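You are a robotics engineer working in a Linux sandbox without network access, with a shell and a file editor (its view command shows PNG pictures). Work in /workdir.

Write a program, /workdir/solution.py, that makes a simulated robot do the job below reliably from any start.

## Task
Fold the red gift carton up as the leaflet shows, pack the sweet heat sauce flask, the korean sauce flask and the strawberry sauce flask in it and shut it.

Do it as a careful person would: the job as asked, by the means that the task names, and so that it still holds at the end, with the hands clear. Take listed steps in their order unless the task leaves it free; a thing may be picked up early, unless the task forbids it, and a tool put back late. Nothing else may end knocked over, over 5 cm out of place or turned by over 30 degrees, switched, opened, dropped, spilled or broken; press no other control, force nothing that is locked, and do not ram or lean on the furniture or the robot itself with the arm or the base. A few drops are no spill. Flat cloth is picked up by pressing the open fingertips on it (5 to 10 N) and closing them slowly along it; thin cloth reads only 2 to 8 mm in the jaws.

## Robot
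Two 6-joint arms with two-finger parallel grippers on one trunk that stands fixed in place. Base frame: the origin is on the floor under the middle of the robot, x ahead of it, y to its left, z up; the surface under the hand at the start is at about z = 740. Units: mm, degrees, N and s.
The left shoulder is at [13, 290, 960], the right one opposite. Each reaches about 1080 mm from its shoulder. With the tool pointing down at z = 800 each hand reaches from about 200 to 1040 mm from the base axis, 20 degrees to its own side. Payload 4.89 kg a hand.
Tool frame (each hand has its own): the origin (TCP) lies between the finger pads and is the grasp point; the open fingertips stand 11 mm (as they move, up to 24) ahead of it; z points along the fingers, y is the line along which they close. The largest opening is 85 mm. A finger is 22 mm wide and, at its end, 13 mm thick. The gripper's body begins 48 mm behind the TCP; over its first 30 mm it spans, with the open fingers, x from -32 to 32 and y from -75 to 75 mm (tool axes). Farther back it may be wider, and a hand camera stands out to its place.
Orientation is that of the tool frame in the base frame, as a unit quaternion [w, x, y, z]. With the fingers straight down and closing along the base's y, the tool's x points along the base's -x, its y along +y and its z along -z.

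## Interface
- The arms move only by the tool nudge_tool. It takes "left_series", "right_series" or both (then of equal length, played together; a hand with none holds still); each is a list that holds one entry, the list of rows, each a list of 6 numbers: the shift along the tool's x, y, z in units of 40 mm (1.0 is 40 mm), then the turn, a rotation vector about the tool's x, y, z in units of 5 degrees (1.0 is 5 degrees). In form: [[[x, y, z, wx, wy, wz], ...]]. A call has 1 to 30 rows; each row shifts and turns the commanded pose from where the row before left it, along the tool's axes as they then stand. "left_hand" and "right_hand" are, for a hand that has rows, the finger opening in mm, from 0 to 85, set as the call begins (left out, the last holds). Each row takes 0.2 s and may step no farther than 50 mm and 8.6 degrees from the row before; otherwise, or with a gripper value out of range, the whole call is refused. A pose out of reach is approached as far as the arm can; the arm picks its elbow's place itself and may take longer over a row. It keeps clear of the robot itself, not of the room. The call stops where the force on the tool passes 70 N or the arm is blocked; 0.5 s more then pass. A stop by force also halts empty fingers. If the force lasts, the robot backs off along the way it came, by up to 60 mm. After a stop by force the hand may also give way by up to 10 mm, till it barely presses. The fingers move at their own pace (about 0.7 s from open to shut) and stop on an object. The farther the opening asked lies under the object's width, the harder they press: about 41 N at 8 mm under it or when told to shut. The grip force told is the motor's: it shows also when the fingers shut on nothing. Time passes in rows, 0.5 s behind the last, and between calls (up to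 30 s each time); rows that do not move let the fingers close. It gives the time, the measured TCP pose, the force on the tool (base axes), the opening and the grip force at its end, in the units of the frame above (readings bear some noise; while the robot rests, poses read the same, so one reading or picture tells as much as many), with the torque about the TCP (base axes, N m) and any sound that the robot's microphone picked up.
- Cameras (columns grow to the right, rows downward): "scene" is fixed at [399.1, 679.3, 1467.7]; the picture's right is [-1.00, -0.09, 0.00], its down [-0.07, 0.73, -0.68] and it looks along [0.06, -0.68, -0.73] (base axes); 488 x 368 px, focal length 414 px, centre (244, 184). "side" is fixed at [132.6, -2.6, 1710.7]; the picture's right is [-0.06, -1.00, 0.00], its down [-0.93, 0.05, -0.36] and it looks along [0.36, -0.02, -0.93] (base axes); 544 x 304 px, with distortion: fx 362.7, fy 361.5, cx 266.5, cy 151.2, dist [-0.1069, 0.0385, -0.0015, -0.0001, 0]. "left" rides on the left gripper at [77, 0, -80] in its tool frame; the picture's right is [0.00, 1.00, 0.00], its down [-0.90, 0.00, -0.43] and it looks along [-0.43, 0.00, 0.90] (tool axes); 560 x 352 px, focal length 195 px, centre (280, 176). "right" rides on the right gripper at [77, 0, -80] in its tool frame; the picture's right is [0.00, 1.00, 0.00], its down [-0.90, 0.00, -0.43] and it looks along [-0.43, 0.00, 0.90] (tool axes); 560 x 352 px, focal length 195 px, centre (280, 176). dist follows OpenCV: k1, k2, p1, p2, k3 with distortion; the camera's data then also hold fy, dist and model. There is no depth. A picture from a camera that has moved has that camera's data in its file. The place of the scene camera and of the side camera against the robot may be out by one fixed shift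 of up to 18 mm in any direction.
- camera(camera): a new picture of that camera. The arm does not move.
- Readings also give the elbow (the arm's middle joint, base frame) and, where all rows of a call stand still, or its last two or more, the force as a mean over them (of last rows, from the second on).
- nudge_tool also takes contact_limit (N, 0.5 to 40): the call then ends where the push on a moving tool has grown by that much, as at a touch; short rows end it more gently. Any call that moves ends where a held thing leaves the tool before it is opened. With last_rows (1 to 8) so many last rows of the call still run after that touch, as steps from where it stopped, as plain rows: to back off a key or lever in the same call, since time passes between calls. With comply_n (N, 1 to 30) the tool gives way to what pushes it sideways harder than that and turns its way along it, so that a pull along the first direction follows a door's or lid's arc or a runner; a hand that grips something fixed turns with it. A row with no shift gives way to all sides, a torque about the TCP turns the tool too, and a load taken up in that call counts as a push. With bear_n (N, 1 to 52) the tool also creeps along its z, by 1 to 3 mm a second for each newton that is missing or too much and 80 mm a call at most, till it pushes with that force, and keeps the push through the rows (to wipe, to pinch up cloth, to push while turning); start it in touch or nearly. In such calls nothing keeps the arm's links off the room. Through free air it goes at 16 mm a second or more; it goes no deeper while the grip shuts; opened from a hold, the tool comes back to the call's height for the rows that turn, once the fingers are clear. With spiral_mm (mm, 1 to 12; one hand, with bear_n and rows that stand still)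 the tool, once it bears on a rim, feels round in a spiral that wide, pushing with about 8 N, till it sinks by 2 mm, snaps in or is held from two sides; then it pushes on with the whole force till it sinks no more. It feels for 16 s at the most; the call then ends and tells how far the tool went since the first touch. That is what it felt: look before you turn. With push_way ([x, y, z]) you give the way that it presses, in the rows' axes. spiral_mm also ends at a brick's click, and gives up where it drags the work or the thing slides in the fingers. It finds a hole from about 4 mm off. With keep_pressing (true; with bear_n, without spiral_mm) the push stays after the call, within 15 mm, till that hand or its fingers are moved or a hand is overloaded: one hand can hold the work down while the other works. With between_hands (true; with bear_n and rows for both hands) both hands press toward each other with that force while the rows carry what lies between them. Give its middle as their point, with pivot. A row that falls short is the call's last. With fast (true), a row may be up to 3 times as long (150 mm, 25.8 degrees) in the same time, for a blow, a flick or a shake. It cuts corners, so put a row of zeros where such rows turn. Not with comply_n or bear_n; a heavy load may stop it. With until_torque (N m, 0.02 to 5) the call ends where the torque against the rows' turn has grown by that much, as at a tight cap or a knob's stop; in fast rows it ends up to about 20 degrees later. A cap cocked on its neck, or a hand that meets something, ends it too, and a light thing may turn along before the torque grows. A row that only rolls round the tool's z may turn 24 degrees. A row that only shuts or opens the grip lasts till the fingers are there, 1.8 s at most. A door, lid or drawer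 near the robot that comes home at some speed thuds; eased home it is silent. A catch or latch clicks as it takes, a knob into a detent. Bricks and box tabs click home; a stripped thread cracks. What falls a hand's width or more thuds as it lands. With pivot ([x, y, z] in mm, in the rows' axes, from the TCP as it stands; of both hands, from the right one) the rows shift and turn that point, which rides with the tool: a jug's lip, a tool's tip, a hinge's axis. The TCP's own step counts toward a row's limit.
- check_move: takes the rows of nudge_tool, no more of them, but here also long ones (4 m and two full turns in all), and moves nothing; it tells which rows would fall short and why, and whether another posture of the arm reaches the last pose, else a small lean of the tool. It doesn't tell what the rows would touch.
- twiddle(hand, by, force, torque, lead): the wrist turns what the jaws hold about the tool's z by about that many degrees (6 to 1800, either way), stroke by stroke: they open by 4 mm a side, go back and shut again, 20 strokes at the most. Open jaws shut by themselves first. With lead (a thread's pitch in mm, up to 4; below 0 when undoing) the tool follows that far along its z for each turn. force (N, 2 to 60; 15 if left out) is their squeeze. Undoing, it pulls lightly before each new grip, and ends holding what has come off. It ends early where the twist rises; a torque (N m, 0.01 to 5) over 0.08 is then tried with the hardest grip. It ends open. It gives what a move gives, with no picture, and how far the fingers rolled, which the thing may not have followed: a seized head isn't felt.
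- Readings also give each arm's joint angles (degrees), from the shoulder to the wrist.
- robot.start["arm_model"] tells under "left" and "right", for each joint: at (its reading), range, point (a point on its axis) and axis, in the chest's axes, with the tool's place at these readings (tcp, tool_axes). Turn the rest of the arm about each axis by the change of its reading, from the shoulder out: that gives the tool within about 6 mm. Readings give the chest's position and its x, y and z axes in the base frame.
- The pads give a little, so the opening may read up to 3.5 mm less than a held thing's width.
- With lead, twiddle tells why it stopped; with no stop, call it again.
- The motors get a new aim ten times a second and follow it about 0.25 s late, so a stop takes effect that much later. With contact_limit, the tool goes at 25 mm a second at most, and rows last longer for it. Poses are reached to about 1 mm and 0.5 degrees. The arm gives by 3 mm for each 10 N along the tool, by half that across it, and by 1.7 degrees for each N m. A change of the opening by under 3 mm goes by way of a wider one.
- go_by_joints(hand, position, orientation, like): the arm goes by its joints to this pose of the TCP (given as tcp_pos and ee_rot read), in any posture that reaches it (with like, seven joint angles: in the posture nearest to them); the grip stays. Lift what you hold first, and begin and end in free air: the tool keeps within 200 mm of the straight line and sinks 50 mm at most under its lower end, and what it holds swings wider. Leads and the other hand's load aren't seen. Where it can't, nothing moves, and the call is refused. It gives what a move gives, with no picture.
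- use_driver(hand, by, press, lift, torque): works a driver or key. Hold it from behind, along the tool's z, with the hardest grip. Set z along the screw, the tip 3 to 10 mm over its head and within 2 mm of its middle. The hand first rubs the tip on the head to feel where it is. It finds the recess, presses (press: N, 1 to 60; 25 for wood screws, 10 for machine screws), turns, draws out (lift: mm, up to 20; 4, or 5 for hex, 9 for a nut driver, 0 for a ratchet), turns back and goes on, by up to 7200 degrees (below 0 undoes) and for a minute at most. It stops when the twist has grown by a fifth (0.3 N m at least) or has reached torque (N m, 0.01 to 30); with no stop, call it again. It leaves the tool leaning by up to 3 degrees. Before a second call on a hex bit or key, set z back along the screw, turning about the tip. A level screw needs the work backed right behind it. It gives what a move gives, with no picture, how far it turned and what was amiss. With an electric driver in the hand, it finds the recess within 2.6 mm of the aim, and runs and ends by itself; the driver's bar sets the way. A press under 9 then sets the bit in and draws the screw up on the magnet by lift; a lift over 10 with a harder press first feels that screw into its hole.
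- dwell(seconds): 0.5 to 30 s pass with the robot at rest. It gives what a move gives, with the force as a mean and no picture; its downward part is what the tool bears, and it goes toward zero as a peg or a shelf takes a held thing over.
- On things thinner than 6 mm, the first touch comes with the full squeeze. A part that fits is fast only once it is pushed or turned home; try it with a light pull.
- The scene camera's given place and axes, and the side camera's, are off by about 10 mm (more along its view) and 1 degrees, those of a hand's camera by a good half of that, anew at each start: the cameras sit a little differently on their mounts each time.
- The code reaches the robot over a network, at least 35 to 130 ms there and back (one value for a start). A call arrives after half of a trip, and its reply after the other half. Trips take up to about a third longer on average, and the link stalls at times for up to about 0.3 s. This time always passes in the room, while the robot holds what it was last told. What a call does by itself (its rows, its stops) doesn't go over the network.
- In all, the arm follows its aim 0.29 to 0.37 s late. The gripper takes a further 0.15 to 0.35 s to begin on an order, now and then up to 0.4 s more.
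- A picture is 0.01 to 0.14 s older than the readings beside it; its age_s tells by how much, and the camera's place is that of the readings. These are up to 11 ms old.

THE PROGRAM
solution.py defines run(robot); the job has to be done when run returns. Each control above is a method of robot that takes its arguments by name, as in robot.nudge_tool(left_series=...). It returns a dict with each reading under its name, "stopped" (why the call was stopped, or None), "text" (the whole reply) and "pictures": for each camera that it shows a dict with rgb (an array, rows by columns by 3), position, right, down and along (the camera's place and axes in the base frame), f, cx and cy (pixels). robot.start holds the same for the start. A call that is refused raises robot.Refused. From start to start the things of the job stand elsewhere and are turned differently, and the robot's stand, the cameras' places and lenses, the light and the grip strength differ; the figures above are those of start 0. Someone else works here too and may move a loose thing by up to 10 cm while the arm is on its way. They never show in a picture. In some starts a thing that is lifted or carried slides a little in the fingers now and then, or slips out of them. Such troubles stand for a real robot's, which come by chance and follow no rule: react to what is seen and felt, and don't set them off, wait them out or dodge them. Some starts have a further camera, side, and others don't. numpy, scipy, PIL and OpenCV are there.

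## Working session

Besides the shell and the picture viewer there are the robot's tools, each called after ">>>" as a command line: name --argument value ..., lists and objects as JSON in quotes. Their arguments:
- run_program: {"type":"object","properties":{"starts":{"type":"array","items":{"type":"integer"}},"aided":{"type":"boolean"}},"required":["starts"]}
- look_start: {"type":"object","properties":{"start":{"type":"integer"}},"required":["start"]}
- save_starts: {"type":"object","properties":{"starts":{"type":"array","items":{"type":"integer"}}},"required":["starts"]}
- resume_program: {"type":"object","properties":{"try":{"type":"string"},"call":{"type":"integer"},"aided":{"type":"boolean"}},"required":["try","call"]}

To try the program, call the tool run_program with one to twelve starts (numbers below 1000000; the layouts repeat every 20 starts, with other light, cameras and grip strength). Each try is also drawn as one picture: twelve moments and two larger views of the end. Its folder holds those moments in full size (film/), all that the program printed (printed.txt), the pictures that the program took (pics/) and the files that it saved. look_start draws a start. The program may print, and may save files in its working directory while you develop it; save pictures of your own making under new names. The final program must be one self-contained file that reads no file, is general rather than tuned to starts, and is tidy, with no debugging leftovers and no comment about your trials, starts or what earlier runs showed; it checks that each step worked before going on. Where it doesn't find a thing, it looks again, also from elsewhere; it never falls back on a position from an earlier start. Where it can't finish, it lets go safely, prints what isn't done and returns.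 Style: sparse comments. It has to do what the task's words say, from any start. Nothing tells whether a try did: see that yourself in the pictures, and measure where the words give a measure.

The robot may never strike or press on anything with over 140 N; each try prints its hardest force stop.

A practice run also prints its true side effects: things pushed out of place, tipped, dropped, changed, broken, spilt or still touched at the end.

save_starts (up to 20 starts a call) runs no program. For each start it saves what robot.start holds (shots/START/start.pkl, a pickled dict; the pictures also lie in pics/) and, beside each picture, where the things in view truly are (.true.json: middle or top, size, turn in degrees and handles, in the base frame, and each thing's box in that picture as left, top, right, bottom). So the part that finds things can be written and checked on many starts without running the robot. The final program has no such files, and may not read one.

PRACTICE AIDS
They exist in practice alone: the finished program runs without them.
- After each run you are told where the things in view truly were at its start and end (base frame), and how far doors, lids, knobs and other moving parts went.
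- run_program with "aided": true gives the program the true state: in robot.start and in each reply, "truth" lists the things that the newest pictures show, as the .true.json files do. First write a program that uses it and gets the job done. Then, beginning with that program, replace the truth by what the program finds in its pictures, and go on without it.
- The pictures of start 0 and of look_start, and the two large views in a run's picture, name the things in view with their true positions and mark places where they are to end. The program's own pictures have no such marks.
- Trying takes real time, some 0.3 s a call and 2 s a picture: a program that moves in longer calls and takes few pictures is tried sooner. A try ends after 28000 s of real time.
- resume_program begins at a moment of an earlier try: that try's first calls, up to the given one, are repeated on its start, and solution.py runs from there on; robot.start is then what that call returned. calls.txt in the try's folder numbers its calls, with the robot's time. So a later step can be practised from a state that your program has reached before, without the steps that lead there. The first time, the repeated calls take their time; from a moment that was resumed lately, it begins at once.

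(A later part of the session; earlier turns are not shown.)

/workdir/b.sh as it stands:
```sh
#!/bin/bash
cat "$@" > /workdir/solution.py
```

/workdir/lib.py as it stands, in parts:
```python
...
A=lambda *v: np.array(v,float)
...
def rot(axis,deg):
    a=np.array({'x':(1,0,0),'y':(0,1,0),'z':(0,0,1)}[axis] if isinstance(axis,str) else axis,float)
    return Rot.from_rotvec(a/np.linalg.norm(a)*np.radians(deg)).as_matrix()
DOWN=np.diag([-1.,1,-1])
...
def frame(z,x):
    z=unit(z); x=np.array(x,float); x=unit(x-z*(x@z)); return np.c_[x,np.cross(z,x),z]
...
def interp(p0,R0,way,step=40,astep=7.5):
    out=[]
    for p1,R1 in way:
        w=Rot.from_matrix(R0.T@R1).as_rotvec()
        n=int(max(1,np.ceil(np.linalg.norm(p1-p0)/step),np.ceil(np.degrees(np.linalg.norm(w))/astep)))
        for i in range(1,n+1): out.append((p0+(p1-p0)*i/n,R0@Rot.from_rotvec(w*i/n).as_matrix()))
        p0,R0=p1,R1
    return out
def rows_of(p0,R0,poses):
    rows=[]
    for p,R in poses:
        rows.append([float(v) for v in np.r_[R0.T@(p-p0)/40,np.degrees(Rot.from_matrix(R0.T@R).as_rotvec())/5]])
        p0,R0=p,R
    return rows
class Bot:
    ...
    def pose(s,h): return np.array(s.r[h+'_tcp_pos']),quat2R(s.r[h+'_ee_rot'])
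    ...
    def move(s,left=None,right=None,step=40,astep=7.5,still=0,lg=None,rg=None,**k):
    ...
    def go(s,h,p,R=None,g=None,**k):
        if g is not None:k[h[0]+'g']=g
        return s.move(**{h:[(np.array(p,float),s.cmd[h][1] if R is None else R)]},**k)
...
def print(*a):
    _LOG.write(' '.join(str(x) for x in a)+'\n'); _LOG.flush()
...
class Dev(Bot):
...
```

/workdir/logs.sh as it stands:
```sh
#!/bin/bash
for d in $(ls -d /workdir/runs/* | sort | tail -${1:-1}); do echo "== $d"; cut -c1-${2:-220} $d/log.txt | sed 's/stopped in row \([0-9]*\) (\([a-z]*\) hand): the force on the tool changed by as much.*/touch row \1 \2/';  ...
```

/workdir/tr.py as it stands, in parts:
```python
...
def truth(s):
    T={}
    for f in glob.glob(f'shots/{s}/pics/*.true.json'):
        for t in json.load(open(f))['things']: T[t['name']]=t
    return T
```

View /workdir/v/a.png

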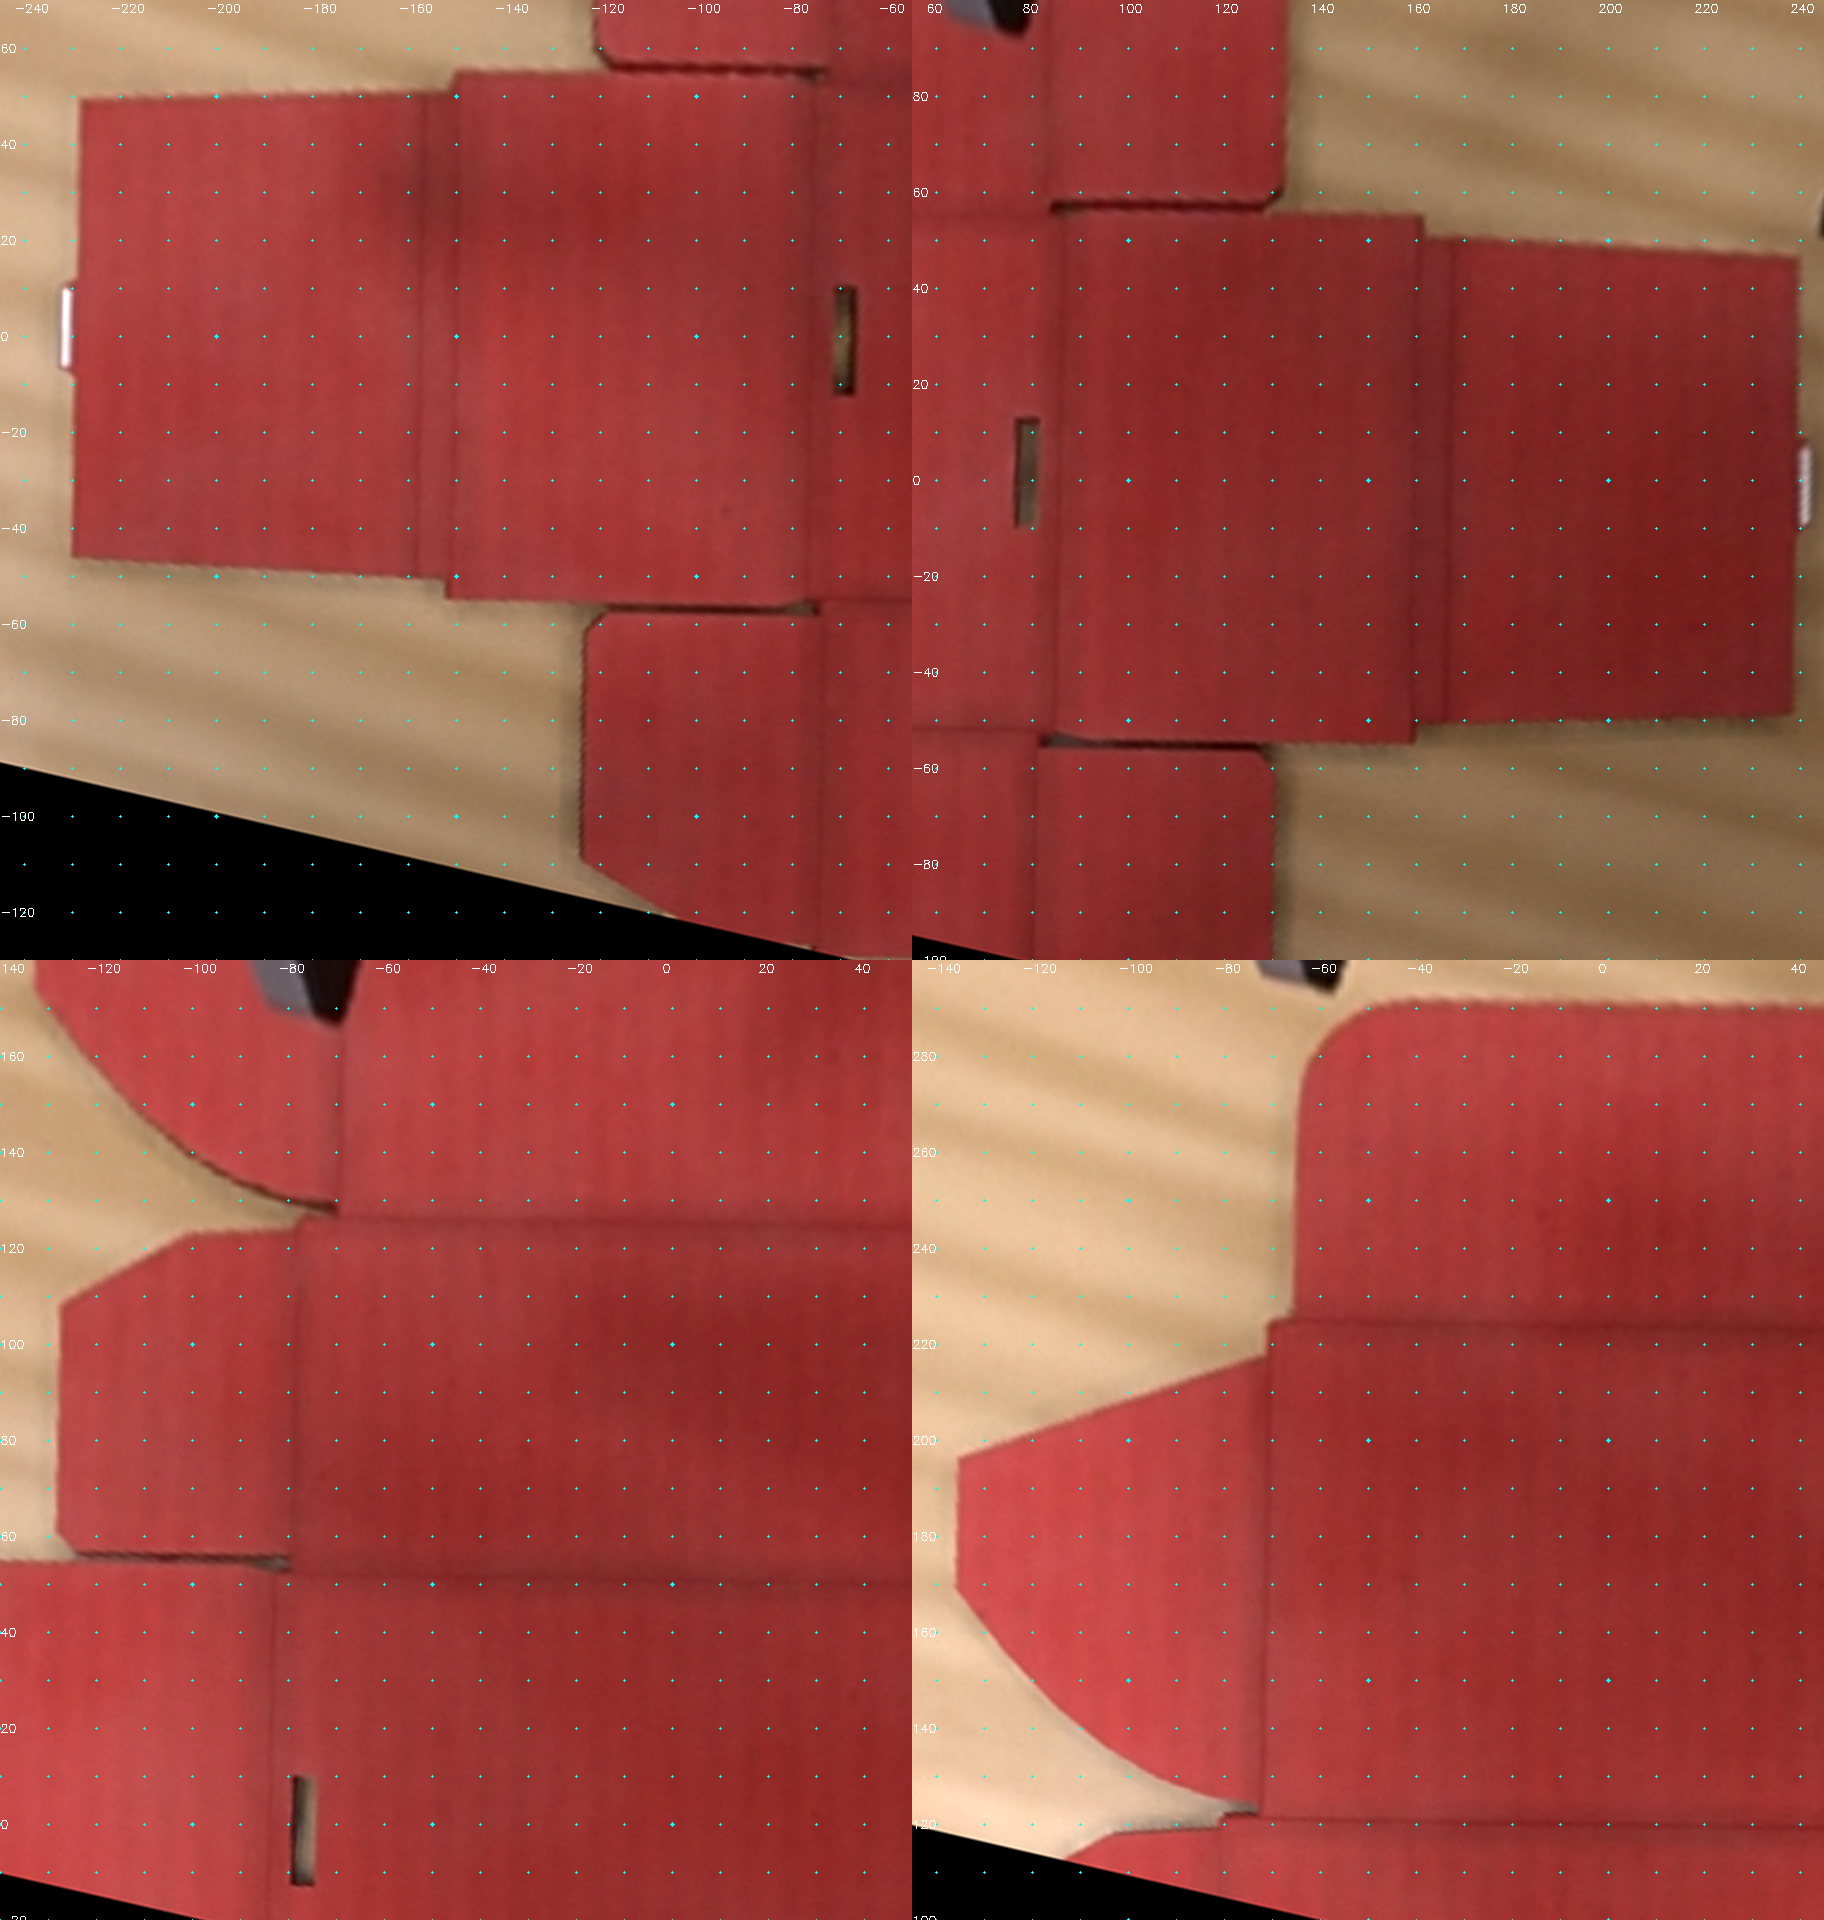

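```bash
cd /workdir; cat > e6.py <<'E'
def run(robot):
    b=Dev(robot)
    def cm(tag,p,R,h='right',n=1):
        rows=rows_of(*b.pose(h),interp(*b.pose(h),[(p,R)],step=10,astep=90))[:30]
        r=robot.check_move(**{h+'_series':[rows]}); print(tag,len(rows),r['text'][:330].replace('\n',' | '))
    Rx=rot('z',90)@DOWN
    P=A(450,100,900)
    for tag,RL,RR in(('y-y',DOWN,DOWN),('box-box',frame((0,0,-1),(0,1,0)),frame((0,0,-1),(0,-1,0))),('lean30',rot('x',-30)@frame((0,0,-1),(0,1,0)),rot('x',30)@frame((0,0,-1),(0,-1,0)))):
        b.move(left=[(P,RL)],right=[(P-A(0,290,0),RR)],lg=0,rg=0)
        cm(tag,P,RR)
        r=b.go('right',P-A(0,60,0),RR,step=10); print(b.pose('left')[0],b.pose('right')[0],b.r['right_force'],r['text'][-250:].replace('\n',' | '))
        b.cmd['right']=b.pose('right'); b.go('right',P-A(0,290,0),RR)
    b.move(left=[(A(450,430,900),DOWN)],right=[(A(450,-200,1000),DOWN)])
    for tag,R,g in (('coupler closed',rot('x',-50)@DOWN,0),('coupler open',rot('x',-50)@DOWN,85),('knob/box',rot('x',-72)@frame((0,0,-1),(0,-1,0))@rot('z',180),0),('camera',rot('x',-55)@frame((0,0,-1),(0,1,0)),0),('box',rot('x',-72)@frame((0,0,-1),(0,-1,0)),0)):
        if tag=='knob/box': continue
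        b.go('left',A(450,430,840),R,g=g)
        b.go('left',A(450,430,800),R)
        r=b.go('left',A(450,430,745),R,contact_limit=4)
        print(tag,b.pose('left')[0],b.r['left_force'],b.r['left_ft_torque'],b.r['left_joint angles'])
        b.go('left',A(450,430,860),R)
E
./b.sh lib.py e6.py
```

```text
(no output)
```

>>> run_program --starts '[0]' --aided true

```text
start 0: the program ran to its end; ended at 60 s after 29 calls; force stops 0; side effects: none; picture: runs/010_start0/film.png
truly, at the start (base frame, mm): red gift carton middle [472.0, 132.0, 741.0], turned -77.0 degrees; sweet heat sauce flask middle [569.0, -274.0, 752.0], turned 79.0 degrees; red gift carton inside top [476.0, 133.0, 743.0], turned -77.0 degrees; korean sauce flask middle [490.0, -254.0, 752.0], turned 72.0 degrees; strawberry sauce flask middle [410.0, -234.0, 752.0], turned 78.0 degrees; gift carton leaflet middle [803.0, -158.0, 873.0], turned -85.0 degrees; red gift carton right back ear middle [578.0, 52.0, 741.0], turned to 0.0 degrees (shut 90.0, open 0.0); red gift carton back wall middle [557.0, 152.0, 741.0], turned to -0.0 degrees (shut 90.0, open 0.0); red gift carton right outer wall middle [499.0, 16.0, 741.0], turned to 0.0 degrees (shut 90.0, open 0.0); red gift carton right lid wing middle [661.0, 76.0, 741.0], turned to 0.0 degrees (shut 90.0, open 0.0); red gift carton lid middle [640.0, 171.0, 741.0], turned to -0.0 degrees (shut 90.0, open 0.0); cream flask tray middle [489.0, -257.0, 747.0], turned 76.0 degrees; red gift carton right wall top middle [507.0, -21.0, 741.0], turned to -0.0 degrees (shut 90.0, open 0.0); red gift carton left back ear middle [532.0, 252.0, 741.0], turned to 0.0 degrees (shut 90.0, open 0.0); red gift carton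 right inner wall middle [516.0, -58.0, 741.0], turned to -0.0 degrees (shut 90.0, open 0.0); red gift carton right front ear middle [412.0, 13.0, 741.0], turned to -0.0 degrees (shut 90.0, open 0.0)
truly, at the end (base frame, mm): red gift carton middle [472.0, 132.0, 741.0], turned -77.0 degrees; sweet heat sauce flask middle [569.0, -274.0, 752.0], turned 79.0 degrees; red gift carton inside top [476.0, 133.0, 743.0], turned -77.0 degrees; korean sauce flask middle [490.0, -254.0, 752.0], turned 72.0 degrees; strawberry sauce flask middle [410.0, -234.0, 752.0], turned 78.0 degrees; red gift carton left inner wall middle [427.0, 323.0, 741.0], turned to -0.0 degrees (shut 90.0, open 0.0); red gift carton left wall top middle [436.0, 286.0, 741.0], turned to -0.0 degrees (shut 90.0, open 0.0); red gift carton left outer wall middle [445.0, 248.0, 741.0], turned to 0.0 degrees (shut 90.0, open 0.0); red gift carton left back ear middle [532.0, 252.0, 741.0], turned to 0.0 degrees (shut 90.0, open 0.0); red gift carton left lid wing middle [617.0, 267.0, 741.0], turned to 0.0 degrees (shut 90.0, open 0.0); cream flask tray middle [489.0, -257.0, 747.0], turned 76.0 degrees; red gift carton left front ear middle [365.0, 213.0, 741.0], turned to -0.0 degrees (shut 90.0, open 0.0); red gift carton right inner wall middle [516.0, -58.0, 741.0], turned to -0.0 degrees (shut 90.0, open 0.0); red gift carton right wall top middle [507.0, -21.0, 741.0], turned to -0.0 degrees (shut 90.0, open 0.0); red gift carton back wall middle [557.0, 152.0, 741.0], turned to -0.0 degrees (shut 90.0, open 0.0); red gift carton right front ear middle [412.0, 13.0, 741.0], turned to -0.0 degrees (shut 90.0, open 0.0)
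truly, parts that move: red gift carton right back ear turns from 90 (shut) to 0 (open) degrees: 0 at the start, 0 to 0 on the way, 0 at the end; red gift carton back wall turns from 90 (shut) to 0 (open) degrees: -0 at the start, -0 to -0 on the way, -0 at the end; red gift carton right outer wall turns from 90 (shut) to 0 (open) degrees: 0 at the start, 0 to 0 on the way, 0 at the end; red gift carton right lid wing turns from 90 (shut) to 0 (open) degrees: 0 at the start, 0 to 0 on the way, 0 at the end; red gift carton lid turns from 90 (shut) to 0 (open) degrees: -0 at the start, -0 to -0 on the way, -0 at the end; red gift carton right wall top turns from 90 (shut) to 0 (open) degrees: -0 at the start, -0 to -0 on the way, -0 at the end; red gift carton left back ear turns from 90 (shut) to 0 (open) degrees: 0 at the start, 0 to 0 on the way, 0 at the end; red gift carton right inner wall turns from 90 (shut) to 0 (open) degrees: -0 at the start, -0 to -0 on the way, -0 at the end
```

```bash
cd /workdir; ./logs.sh 1 420
```

```text
== /workdir/runs/010_start0
y-y 30 right hand would fall short: row 22, 23, 24, 25, 26, 27, 28, 29, 30 (row 22: the arm would meet the other arm; short by 10.0 mm and 0.0 degrees; no clear posture reaches the last pose from here; it does with the tool turned by [21.0, 21.0, 0.0] degrees about the base axes)
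[452.5 104.6 903.2] [450.1  10.1 899.9] [0.6, -18.7, -1.8] n: row 21 (row 21: the arm would meet the other arm; short by 5.0 mm and 0.0 degrees) | right joints allow a turn about the tool's z of: [140.0, -210.0] | chest position: [-0.0, -0.0, 959.8] | chest axes: [[1.0, 0.0, 0.0], [0.0, 1.0, 0.0], [0.0, 0.0, 1.0]]
box-box 29 right hand would fall short: row 20, 21, 22, 23, 24, 25, 26, 27, 28, 29 (row 20: the arm would meet the other arm; short by 4.0 mm and 0.0 degrees; no clear posture reaches the last pose from here; it does with the tool turned by [21.0, 21.0, 0.0] degrees about the base axes)
[450.3 102.  899.7] [451.1  -3.9 900.8] [-1.8, -9.8, -0.3] n: row 19 (row 19: the arm would meet the other arm; short by 6.0 mm and 0.0 degrees) | right joints allow a turn about the tool's z of: [230.0, -110.0] | chest position: [-0.0, -0.0, 959.8] | chest axes: [[1.0, 0.0, 0.0], [0.0, 1.0, 0.0], [0.0, 0.0, 1.0]]
lean30 29 every row is in reach
[449.9 100.4 899.6] [447.7  42.6 899.1] [-0.5, -0.5, -0.9] es: [27.0, 17.6, 0.0, 117.4, 148.9, 65.1, -59.9] | right_elbow: [172.2, -351.4, 1364.2] | right joints allow a turn about the tool's z of: [230.0, -110.0] | chest position: [-0.0, -0.0, 959.8] | chest axes: [[1.0, 0.0, 0.0], [0.0, 1.0, 0.0], [0.0, 0.0, 1.0]]
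  STOP touch row 2 left
coupler closed [448.9 428.2 762.6] [0.1, 0.4, 0.0] [0.04, -0.04, -0.01] [-44.4, 25.6, 0.0, 131.5, 117.2, 56.9, -56.8]
  STOP touch row 1 left
coupler open [444.6 433.2 786.6] [0.1, 0.1, 0.0] [-0.03, -0.01, -0.04] [-45.3, 21.5, 0.0, 131.2, 112.4, 57.5, -57.6]
  STOP touch row 2 left
camera [458.  429.  762.7] [0.3, 0.0, 0.7] [-0.01, -0.01, 0.03] [-44.9, 28.6, 0.0, 128.3, 111.8, 54.6, -150.1]
box [415.4 357.2 906.3] [-0.2, 0.1, 0.4] [-0.01, 0.0, 0.02] [-43.2, -1.7, 0.0, 136.1, 91.9, 50.1, -171.6]
```

```bash
cd /workdir; ls; cat lib.py; cat b.sh logs.sh
```

```text
b.sh
e1.py
e2.py
e3.py
e4.py
e5.py
e6.py
last.sh
lib.py
lib0.py
logs.sh
mont.py
ortho.py
pics
runs
shots
solution.py
start0
tr.py
v
import numpy as np, cv2
from scipy.spatial.transform import Rotation as Rot
np.set_printoptions(precision=1,suppress=True,linewidth=160)
A=lambda *v: np.array(v,float)
def quat2R(q): return Rot.from_quat([q[1],q[2],q[3],q[0]]).as_matrix()
def rot(axis,deg):
    a=np.array({'x':(1,0,0),'y':(0,1,0),'z':(0,0,1)}[axis] if isinstance(axis,str) else axis,float)
    return Rot.from_rotvec(a/np.linalg.norm(a)*np.radians(deg)).as_matrix()
DOWN=np.diag([-1.,1,-1])
def unit(v): v=np.array(v,float); return v/np.linalg.norm(v)
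def frame(z,x):
    z=unit(z); x=np.array(x,float); x=unit(x-z*(x@z)); return np.c_[x,np.cross(z,x),z]
def tipz(gap):
    y=(gap/2+25.5-18-13.2+18)
    return 11+np.sqrt(57.5**2-(gap/2-5.7)**2)-44
def interp(p0,R0,way,step=40,astep=7.5):
    out=[]
    for p1,R1 in way:
        w=Rot.from_matrix(R0.T@R1).as_rotvec()
        n=int(max(1,np.ceil(np.linalg.norm(p1-p0)/step),np.ceil(np.degrees(np.linalg.norm(w))/astep)))
        for i in range(1,n+1): out.append((p0+(p1-p0)*i/n,R0@Rot.from_rotvec(w*i/n).as_matrix()))
        p0,R0=p1,R1
    return out
def rows_of(p0,R0,poses):
    rows=[]
    for p,R in poses:
        rows.append([float(v) for v in np.r_[R0.T@(p-p0)/40,np.degrees(Rot.from_matrix(R0.T@R).as_rotvec())/5]])
        p0,R0=p,R
    return rows
class Bot:
    def __init__(s,robot):
        s.robot=robot; s.r=dict(robot.start); s.T={}
        s.cmd={h:s.pose(h) for h in('left','right')} if 'left_tcp_pos' in s.r else {}
        s.note(robot.start)
    def note(s,r):
        s.r.update(r)
        for t in r.get('truth',[]): s.T[t['name'].replace('red gift carton ','')]=t
        return r
    def pose(s,h): return np.array(s.r[h+'_tcp_pos']),quat2R(s.r[h+'_ee_rot'])
    def force(s,h): return np.array(s.r[h+'_force'])
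    def move(s,left=None,right=None,step=40,astep=7.5,still=0,lg=None,rg=None,**k):
        P={h:interp(*s.cmd[h],w,step,astep) for h,w in(('left',left),('right',right)) if w is not None}
        n=max(len(v) for v in P.values())+still
        for h in P: P[h]+= [P[h][-1]]*(n-len(P[h]))
        if lg is not None:k['left_hand']=lg
        if rg is not None:k['right_hand']=rg
        for i in range(0,n,30):
            a={h+'_series':[rows_of(*s.cmd[h],P[h][i:i+30])] for h in P}
            r=s.note(s.robot.nudge_tool(**a,**k))
            for h in P: s.cmd[h]=P[h][i:i+30][-1]
            if r['stopped'] or 'bear_n' in k or 'comply_n' in k:
                for h in P: s.cmd[h]=s.pose(h)
            if r['stopped']: print('  STOP',r['stopped']); break
        return r
    def go(s,h,p,R=None,g=None,**k):
        if g is not None:k[h[0]+'g']=g
        return s.move(**{h:[(np.array(p,float),s.cmd[h][1] if R is None else R)]},**k)
    def cam(s,c):
        r=s.note(s.robot.camera(camera=c)); return r['pictures'][c]
    def angles(s,cams=('scene',),tag=''):
        seen={}
        for c in cams:
            r=s.note(s.robot.camera(camera=c))
            for t in r.get('truth',[]):
                if 'now' in t: seen[t['name'].replace('red gift carton ','')]=t['now']
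        c=s.T['red gift carton']
        print('ANG',tag,s.r['time'],c['centre'],c['yaw'],c['tilt'],{''.join(w[0] for w in k.split()):v for k,v in seen.items() if abs(v)>0.5})
        return seen
    def box(s):
        c=s.T['red gift carton']; return A(c['centre'][0],c['centre'][1],740),rot('z',c['yaw'])
_LOG=open('log.txt','w')
def print(*a):
    _LOG.write(' '.join(str(x) for x in a)+'\n'); _LOG.flush()
import time
def variant(robot):
    x=robot.start['pictures']['scene']['position']
    K=[(399.1,679.3),(296.6,630.8),(3.1,623.2),(2.6,-856.7),(134.9,-389.8),(-27.1,-854.3)]
    return int(np.argmin([np.hypot(x[0]-a,x[1]-b) for a,b in K]))
def tip(p,R,g=0): return p-R[:,2]*(10.9+np.sqrt(57.5**2-(g/2-5.7)**2)-44)
class Dev(Bot):
    def __init__(s,robot):
        super().__init__(robot)
        if s.r.get('time',1)>0:
            s.note(robot.dwell(seconds=0.5)); s.cmd={h:s.pose(h) for h in('left','right')}
            if 'red gift carton' not in s.T: s.cam('scene')
        s.O,s.C=s.box()
    def W(s,*v): return s.O+s.C@A(*v)
    def show(s,t,h):
        F=s.r.pop(h+'_mean force',s.r[h+'_force'])
        print(t,h[0],'cmd',s.C.T@(s.cmd[h][0]-s.O),'meas',s.C.T@(s.pose(h)[0]-s.O),'F',s.C.T@np.array(F),s.r['time'])
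    def fine(s,h,p,R=None,**k):
        R=s.cmd[h][1] if R is None else R
        s.cmd[h]=s.pose(h); return s.go(h,p,R,**k)
    def pw(s,h,*v): return [float(x) for x in s.cmd[h][1].T@s.C@unit(v)]
    def by(s,h,*d,**k): return s.go(h,s.cmd[h][0]+s.C@A(*d),**k)
#!/bin/bash
cat "$@" > /workdir/solution.py
#!/bin/bash
for d in $(ls -d /workdir/runs/* | sort | tail -${1:-1}); do echo "== $d"; cut -c1-${2:-220} $d/log.txt | sed 's/stopped in row \([0-9]*\) (\([a-z]*\) hand): the force on the tool changed by as much.*/touch row \1 \2/'; done
```

View /workdir/start0/pics/000_scene.png

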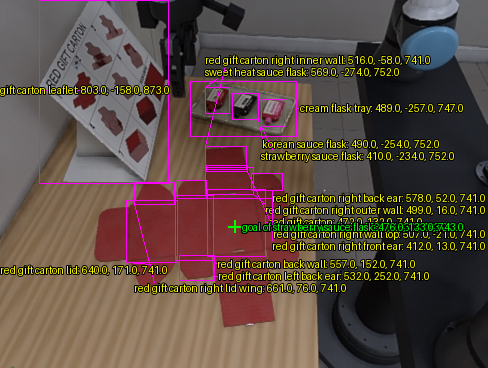

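View /workdir/start0/pics/000_side.png

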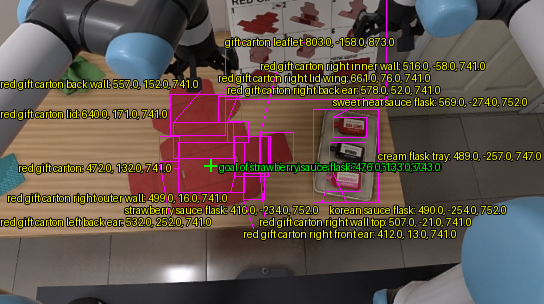

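```bash
cd /workdir; cat tr.py ortho.py; cat e4.py; cat e5.py | head -80; python3 - <<'E'
import json,glob
from tr import *
T=truth(0)
for k,v in T.items(): print(k,{a:b for a,b in v.items() if a not in('name','box')})
E
```

```text
import json,glob,pickle
def truth(s):
    T={}
    for f in glob.glob(f'shots/{s}/pics/*.true.json'):
        for t in json.load(open(f))['things']: T[t['name']]=t
    return T
import json,cv2,numpy as np,glob,sys
from scipy.optimize import least_squares
def load(f):
    c=json.load(open(f.replace('.png','.json'))); c={k:np.array(v) if isinstance(v,list) else v for k,v in c.items()}
    c['rgb']=cv2.imread(f)[:,:,::-1].copy(); return c
def proj(c,P):
    d=P-c['position']; z=d@c['along']
    x=d@c['right']/z; y=d@c['down']/z
    if 'dist' in c:
        k1,k2,p1,p2,k3=c['dist']; r=x*x+y*y; s=1+k1*r+k2*r*r+k3*r**3
        x,y=x*s+2*p1*x*y+p2*(r+2*x*x),y*s+p1*(r+2*y*y)+2*p2*x*y
    return np.stack([c['cx']+c['f']*x,c['cy']+c.get('fy',c['f'])*y],-1)
def ortho(c,O,yaw,x0,x1,y0,y1,s=4,z=743):
    X,Y=np.meshgrid(np.arange(x0,x1,1/s),np.arange(y1,y0,-1/s)); a=np.radians(yaw)
    P=np.stack([O[0]+X*np.cos(a)-Y*np.sin(a),O[1]+X*np.sin(a)+Y*np.cos(a),X*0+z],-1)
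    uv=(proj(c,P)-0.5).astype(np.float32)
    im=cv2.remap(c['rgb'][:,:,::-1],uv[...,0],uv[...,1],cv2.INTER_CUBIC)
    return np.clip(im*1.5,0,255).astype(np.uint8)
def grid(im,x0,x1,y0,y1,s):
    for x in range(int(np.ceil(x0/10))*10,x1,10):
        for y in range(int(np.ceil(y0/10))*10,y1,10):
            cv2.circle(im,(int((x-x0)*s),int((y1-y)*s)),2 if x%50==0 and y%50==0 else 1,(255,255,0),-1)
        if x%20==0: cv2.putText(im,str(x),(int((x-x0)*s)-10,12),0,.4,(255,255,255))
    for y in range(int(np.ceil(y0/20))*20,y1,20): cv2.putText(im,str(y),(0,int((y1-y)*s)+4),0,.4,(255,255,255))
    return im
if __name__=='__main__':
    from mont import mont
    R='runs/002_start0/pics/'
    o=[]
    for f,box in(('035',(-245,-55,-130,70)),('033',(55,245,-100,100)),('040',(-140,50,-20,180)),('042',(-145,45,100,300))):
        o.append(grid(ortho(load(R+f+'_left.png'),(472.2,132.4),-77,*box,s=4.8),*box,4.8))
    mont(o,'v/a.png',2,1)
def run(robot):
    v=variant(robot); b=Dev(robot); W=b.W; C=b.C; show=b.show
    RL=C@rot('x',-50)@rot('y',-15)@frame((0,0,-1),(0,1,0))
    RR=C@frame((0,0,-1),(0,-1,0)); off=RR@A(-11,0,0)
    T=lambda *p:tip(W(*p),RR)-off
    X=25
    b.move(left=[(tip(W(X,40,80),RL),RL),(tip(W(X,40,20),RL),RL)],right=[(T(X,-130,120),RR),(T(X,-130,20),RR)],lg=0,rg=0)
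    show('at','left');show('at','right')
    r=b.go('left',b.cmd['left'][0],still=8,bear_n=25,keep_pressing=True,push_way=b.pw('left',0,0,-1)); show('bear','left')
    b.fine('right',T(X,-126,4)); show('fine','right')
    r=b.go('right',T(X,-126,-5),contact_limit=3,step=1.5); show('touch','right')
    b.by('right',0,0,0,still=6,bear_n=7,push_way=b.pw('right',0,1,0)); show('bear','right')
    def E(t,r):
        t=np.radians(t); return -51.5-r*np.cos(t)-1.5*np.sin(t),1.5+r*np.sin(t)-1.5*np.cos(t)
    p0=b.cmd['right'][0]
    way=[(p0+C@A(0,E(t,71)[0]+122.5,E(t,71)[1]),RR) for t in (1,2,3,4.5,6,8,10,13,16,20,24,28,32,36,40)]
    b.move(right=way,bear_n=7,push_way=b.pw('right',0,1,0),still=2); show('lift','right')
    b.angles(('right',),'lifted')
    def P(t):
        if t<90:
            y,z=E(t,71); return T(X,y,z-np.interp(t,(40,60,90),(4,10,13)))
        return T(X,*E(t,58))
    last=40
    for t in (60,90,115,140,165):
        b.move(right=[(P(a),RR) for a in np.linspace(last,t,2+int((t-last)/8))[1:]],still=6); show('at %d'%t,'right')
        b.angles(('right',),'held')
        last=max(t-70,15)
        b.move(right=[(P(a),RR) for a in np.linspace(t,last,8)[1:]]); 
        b.angles(('right',),'free')
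        if t in(90,140):
            b.note(robot.dwell(seconds=8)); b.angles(('right',),'later')
def run(robot):
    b=Dev(robot); W=b.W; C=b.C; show=b.show
    RR=C@frame((0,0,-1),(0,-1,0)); off=RR@A(-11,0,0)
    T=lambda *p:tip(W(*p),RR)-off
    X=25
    def E(t,r):
        t=np.radians(t); return -51.5-r*np.cos(t)-1.5*np.sin(t),1.5+r*np.sin(t)-1.5*np.cos(t)
    def P(t):
        if t<90:
            y,z=E(t,71); return T(X,y,z-np.interp(t,(40,60,90),(10,12,13)))
        return T(X,*E(t,58))
    def arc(a,c,**k): b.move(right=[(P(t),RR) for t in np.linspace(a,c,2+int(abs(a-c)/10))[1:]],**k)
    def free(tag):
        b.go('right',T(X,-125,38)); b.angles(('right',),'free '+tag)
    b.go('right',T(X,-125,38))
    b.go('right',P(50)); arc(50,90,still=4); b.show('90','right'); b.angles(('right',),'held')
    b.note(robot.dwell(seconds=20)); b.show('90 later','right'); free('long hold')
    b.go('right',P(50)); arc(50,125,still=4); b.show('125','right'); b.angles(('right',),'held'); arc(125,80); free('125')
    b.go('right',P(60)); arc(60,125); arc(125,80); arc(80,125);b.angles(('right',),'held'); arc(125,80); free('125 x3')
    b.move(right=[(T(X,-135,90),RR),(T(X,-35,90),RR),(T(X,-35,50),RR)])
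    def Q(t):
        t=np.radians(t); return T(X,-51.5-55*np.cos(t)+1.5*np.sin(t)+22,1.5+55*np.sin(t)+1.5*np.cos(t))
    last=70
    for t in (50,35,20,3):
        b.move(right=[(Q(a),RR) for a in np.linspace(last,t,6)],still=4); b.show('back %d'%t,'right'); b.angles(('right',),'held')
        b.move(right=[(Q(a),RR) for a in np.linspace(t,80,7)]); b.angles(('right',),'free'); last=80
    b.move(right=[(T(X,-35,90),RR),(T(X,-135,90),RR),(T(X,-135,12),RR),(P(40),RR)]); arc(40,90); b.angles(('right',),'held'); free('again 90')
red gift carton {'centre': [472.0, 132.0, 741.0], 'size': [166.0, 103.0, 3.0], 'yaw': -77.0, 'tilt': 0, 'foot_top_z': [740.0, 743.0]}
sweet heat sauce flask {'centre': [569.0, -274.0, 752.0], 'size': [98.0, 50.0, 17.0], 'yaw': 79.0, 'tilt': 0, 'foot_top_z': [744.0, 761.0]}
red gift carton inside {'top': [476.0, 133.0, 743.0], 'size': [122.0, 76.0], 'yaw': -77.0}
korean sauce flask {'centre': [490.0, -254.0, 752.0], 'size': [98.0, 50.0, 17.0], 'yaw': 72.0, 'tilt': 0, 'foot_top_z': [744.0, 761.0]}
strawberry sauce flask {'centre': [410.0, -234.0, 752.0], 'size': [98.0, 50.0, 17.0], 'yaw': 78.0, 'tilt': 0, 'foot_top_z': [744.0, 761.0]}
gift carton leaflet {'centre': [803.0, -158.0, 873.0], 'size': [420.0, 193.0, 265.0], 'yaw': -85.0, 'tilt': 0, 'foot_top_z': [740.0, 1005.0]}
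red gift carton right back ear {'centre': [578.0, 52.0, 741.0], 'handles': [[578.0, 35.0, 741.0]], 'moves': 'turns', 'axis': [-0.97, -0.23, 0.0], 'pivot': [575.0, 74.0, 741.0], 'now': 0.0, 'shut_open': [90.0, 0.0]}
red gift carton back wall {'centre': [557.0, 152.0, 741.0], 'moves': 'turns', 'axis': [0.23, -0.97, 0.0], 'pivot': [522.0, 144.0, 741.0], 'now': -0.0, 'shut_open': [90.0, 0.0]}
red gift carton right outer wall {'centre': [499.0, 16.0, 741.0], 'moves': 'turns', 'axis': [-0.97, -0.23, 0.0], 'pivot': [490.0, 51.0, 741.0], 'now': 0.0, 'shut_open': [90.0, 0.0]}
red gift carton right lid wing {'centre': [661.0, 76.0, 741.0], 'handles': [[676.0, 50.0, 741.0]], 'moves': 'turns', 'axis': [-0.97, -0.23, 0.0], 'pivot': [654.0, 101.0, 741.0], 'now': 0.0, 'shut_open': [90.0, 0.0]}
red gift carton lid {'centre': [640.0, 171.0, 741.0], 'moves': 'turns', 'axis': [0.23, -0.97, 0.0], 'pivot': [591.0, 160.0, 741.0], 'now': -0.0, 'shut_open': [90.0, 0.0]}
cream flask tray {'centre': [489.0, -257.0, 747.0], 'size': [160.0, 260.0, 14.0], 'yaw': 76.0, 'tilt': 0, 'foot_top_z': [740.0, 754.0]}
red gift carton right wall top {'centre': [507.0, -21.0, 741.0], 'moves': 'turns', 'axis': [-0.97, -0.23, 0.0], 'pivot': [507.0, -18.0, 741.0], 'now': -0.0, 'shut_open': [90.0, 0.0]}
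red gift carton left back ear {'centre': [532.0, 252.0, 741.0], 'handles': [[524.0, 267.0, 741.0]], 'moves': 'turns', 'axis': [0.97, 0.23, 0.0], 'pivot': [539.0, 230.0, 741.0], 'now': 0.0, 'shut_open': [90.0, 0.0]}
red gift carton right inner wall {'centre': [516.0, -58.0, 741.0], 'handles': [[522.0, -85.0, 741.0]], 'moves': 'turns', 'axis': [-0.97, -0.23, 0.0], 'pivot': [508.0, -25.0, 741.0], 'now': -0.0, 'shut_open': [90.0, 0.0]}
red gift carton right front ear {'centre': [412.0, 13.0, 741.0], 'handles': [[419.0, -2.0, 741.0]], 'moves': 'turns', 'axis': [-0.97, -0.23, 0.0], 'pivot': [404.0, 35.0, 741.0], 'now': -0.0, 'shut_open': [90.0, 0.0]}
```

```bash
cd /workdir; ls v runs; python3 - <<'E'
from tr import *
for s in range(20):
    T=truth(s)
    def g(n):
        for k,v in T.items():
            if k==n or k.endswith(n): return v
    c=g('red gift carton'); t=g('tray'); l=g('leaflet')
    print(s,c['centre'][:2],c['yaw'],'tray',t and (t['centre'][:2],t['yaw']),'leaf',l and (l['centre'][:2],l['yaw']))
E
```

```text
runs:
002_start0
003_start0
004_start0
006_start0
006_start100
006_start20
006_start40
006_start60
006_start80
007_start0
008_start0
009_start0
010_start0

v:
a.png
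b.png
0 [472.0, 132.0] -77.0 tray ([489.0, -257.0], 76.0) leaf ([803.0, -158.0], -85.0)
1 [325.0, 329.0] -74.0 tray ([386.0, -95.0], 71.0) leaf ([717.0, -50.0], -93.0)
2 [500.0, 128.0] -65.0 tray ([476.0, -253.0], -86.0) leaf None
3 [487.0, 180.0] -56.0 tray ([486.0, -228.0], -54.0) leaf ([775.0, -158.0], -91.0)
4 [505.0, 191.0] -86.0 tray None leaf ([692.0, -199.0], -81.0)
5 [364.0, 150.0] -72.0 tray ([439.0, -235.0], 14.0) leaf None
6 [379.0, 310.0] -115.0 tray ([497.0, -41.0], -85.0) leaf ([764.0, -52.0], -85.0)
7 [403.0, 247.0] -81.0 tray None leaf ([716.0, -97.0], -89.0)
8 [375.0, 238.0] -86.0 tray ([424.0, -144.0], 72.0) leaf ([779.0, -61.0], -89.0)
9 [538.0, 138.0] -97.0 tray None leaf None
10 [353.0, 234.0] -86.0 tray ([423.0, -254.0], -132.0) leaf ([712.0, -159.0], -92.0)
11 [671.0, 186.0] 1.0 tray ([624.0, -168.0], 60.0) leaf None
12 [439.0, 84.0] -8.0 tray ([416.0, -286.0], -178.0) leaf None
13 [514.0, 301.0] 8.0 tray ([472.0, 12.0], 75.0) leaf ([752.0, -62.0], -95.0)
14 [530.0, 227.0] 15.0 tray ([507.0, -85.0], -116.0) leaf ([785.0, -70.0], -90.0)
15 [432.0, 209.0] -79.0 tray ([564.0, -195.0], 172.0) leaf ([785.0, -220.0], -90.0)
16 [417.0, 197.0] -96.0 tray ([449.0, -165.0], 121.0) leaf ([727.0, -109.0], -92.0)
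17 [507.0, 86.0] -47.0 tray ([582.0, -249.0], -139.0) leaf None
18 [575.0, 229.0] -63.0 tray ([552.0, -183.0], -59.0) leaf None
19 [464.0, 153.0] -31.0 tray ([565.0, -119.0], 94.0) leaf ([824.0, -151.0], -92.0)
```

```bash
cd /workdir; ls shots/0/pics; python3 mont.py v/a.png 4 0.85 $(for s in $(seq 0 19); do echo shots/$s/pics/*side.png; done); cat mont.py
```

```text
000_left.json
000_left.png
000_left.true.json
000_right.json
000_right.png
000_right.true.json
000_scene.json
000_scene.png
000_scene.true.json
000_side.json
000_side.png
000_side.true.json
import sys, cv2, numpy as np
def mont(files, out, cols=2, scale=1.0, labels=None):
    ims=[cv2.imread(f) if isinstance(f,str) else f for f in files]
    ims=[cv2.resize(i,None,fx=scale,fy=scale,interpolation=cv2.INTER_CUBIC) for i in ims]
    h=max(i.shape[0] for i in ims); w=max(i.shape[1] for i in ims)
    rows=(len(ims)+cols-1)//cols
    M=np.zeros((rows*h,cols*w,3),np.uint8)
    for k,i in enumerate(ims):
        r,c=divmod(k,cols); M[r*h:r*h+i.shape[0],c*w:c*w+i.shape[1]]=i
        if labels: cv2.putText(M,str(labels[k]),(c*w+4,r*h+16),cv2.FONT_HERSHEY_SIMPLEX,0.5,(0,255,255),1)
    cv2.imwrite(out,M)
if __name__=='__main__':
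    out=sys.argv[1]; cols=int(sys.argv[2]); sc=float(sys.argv[3]); fs=sys.argv[4:]
    mont(fs,out,cols,sc,[f[-28:] for f in fs])
```

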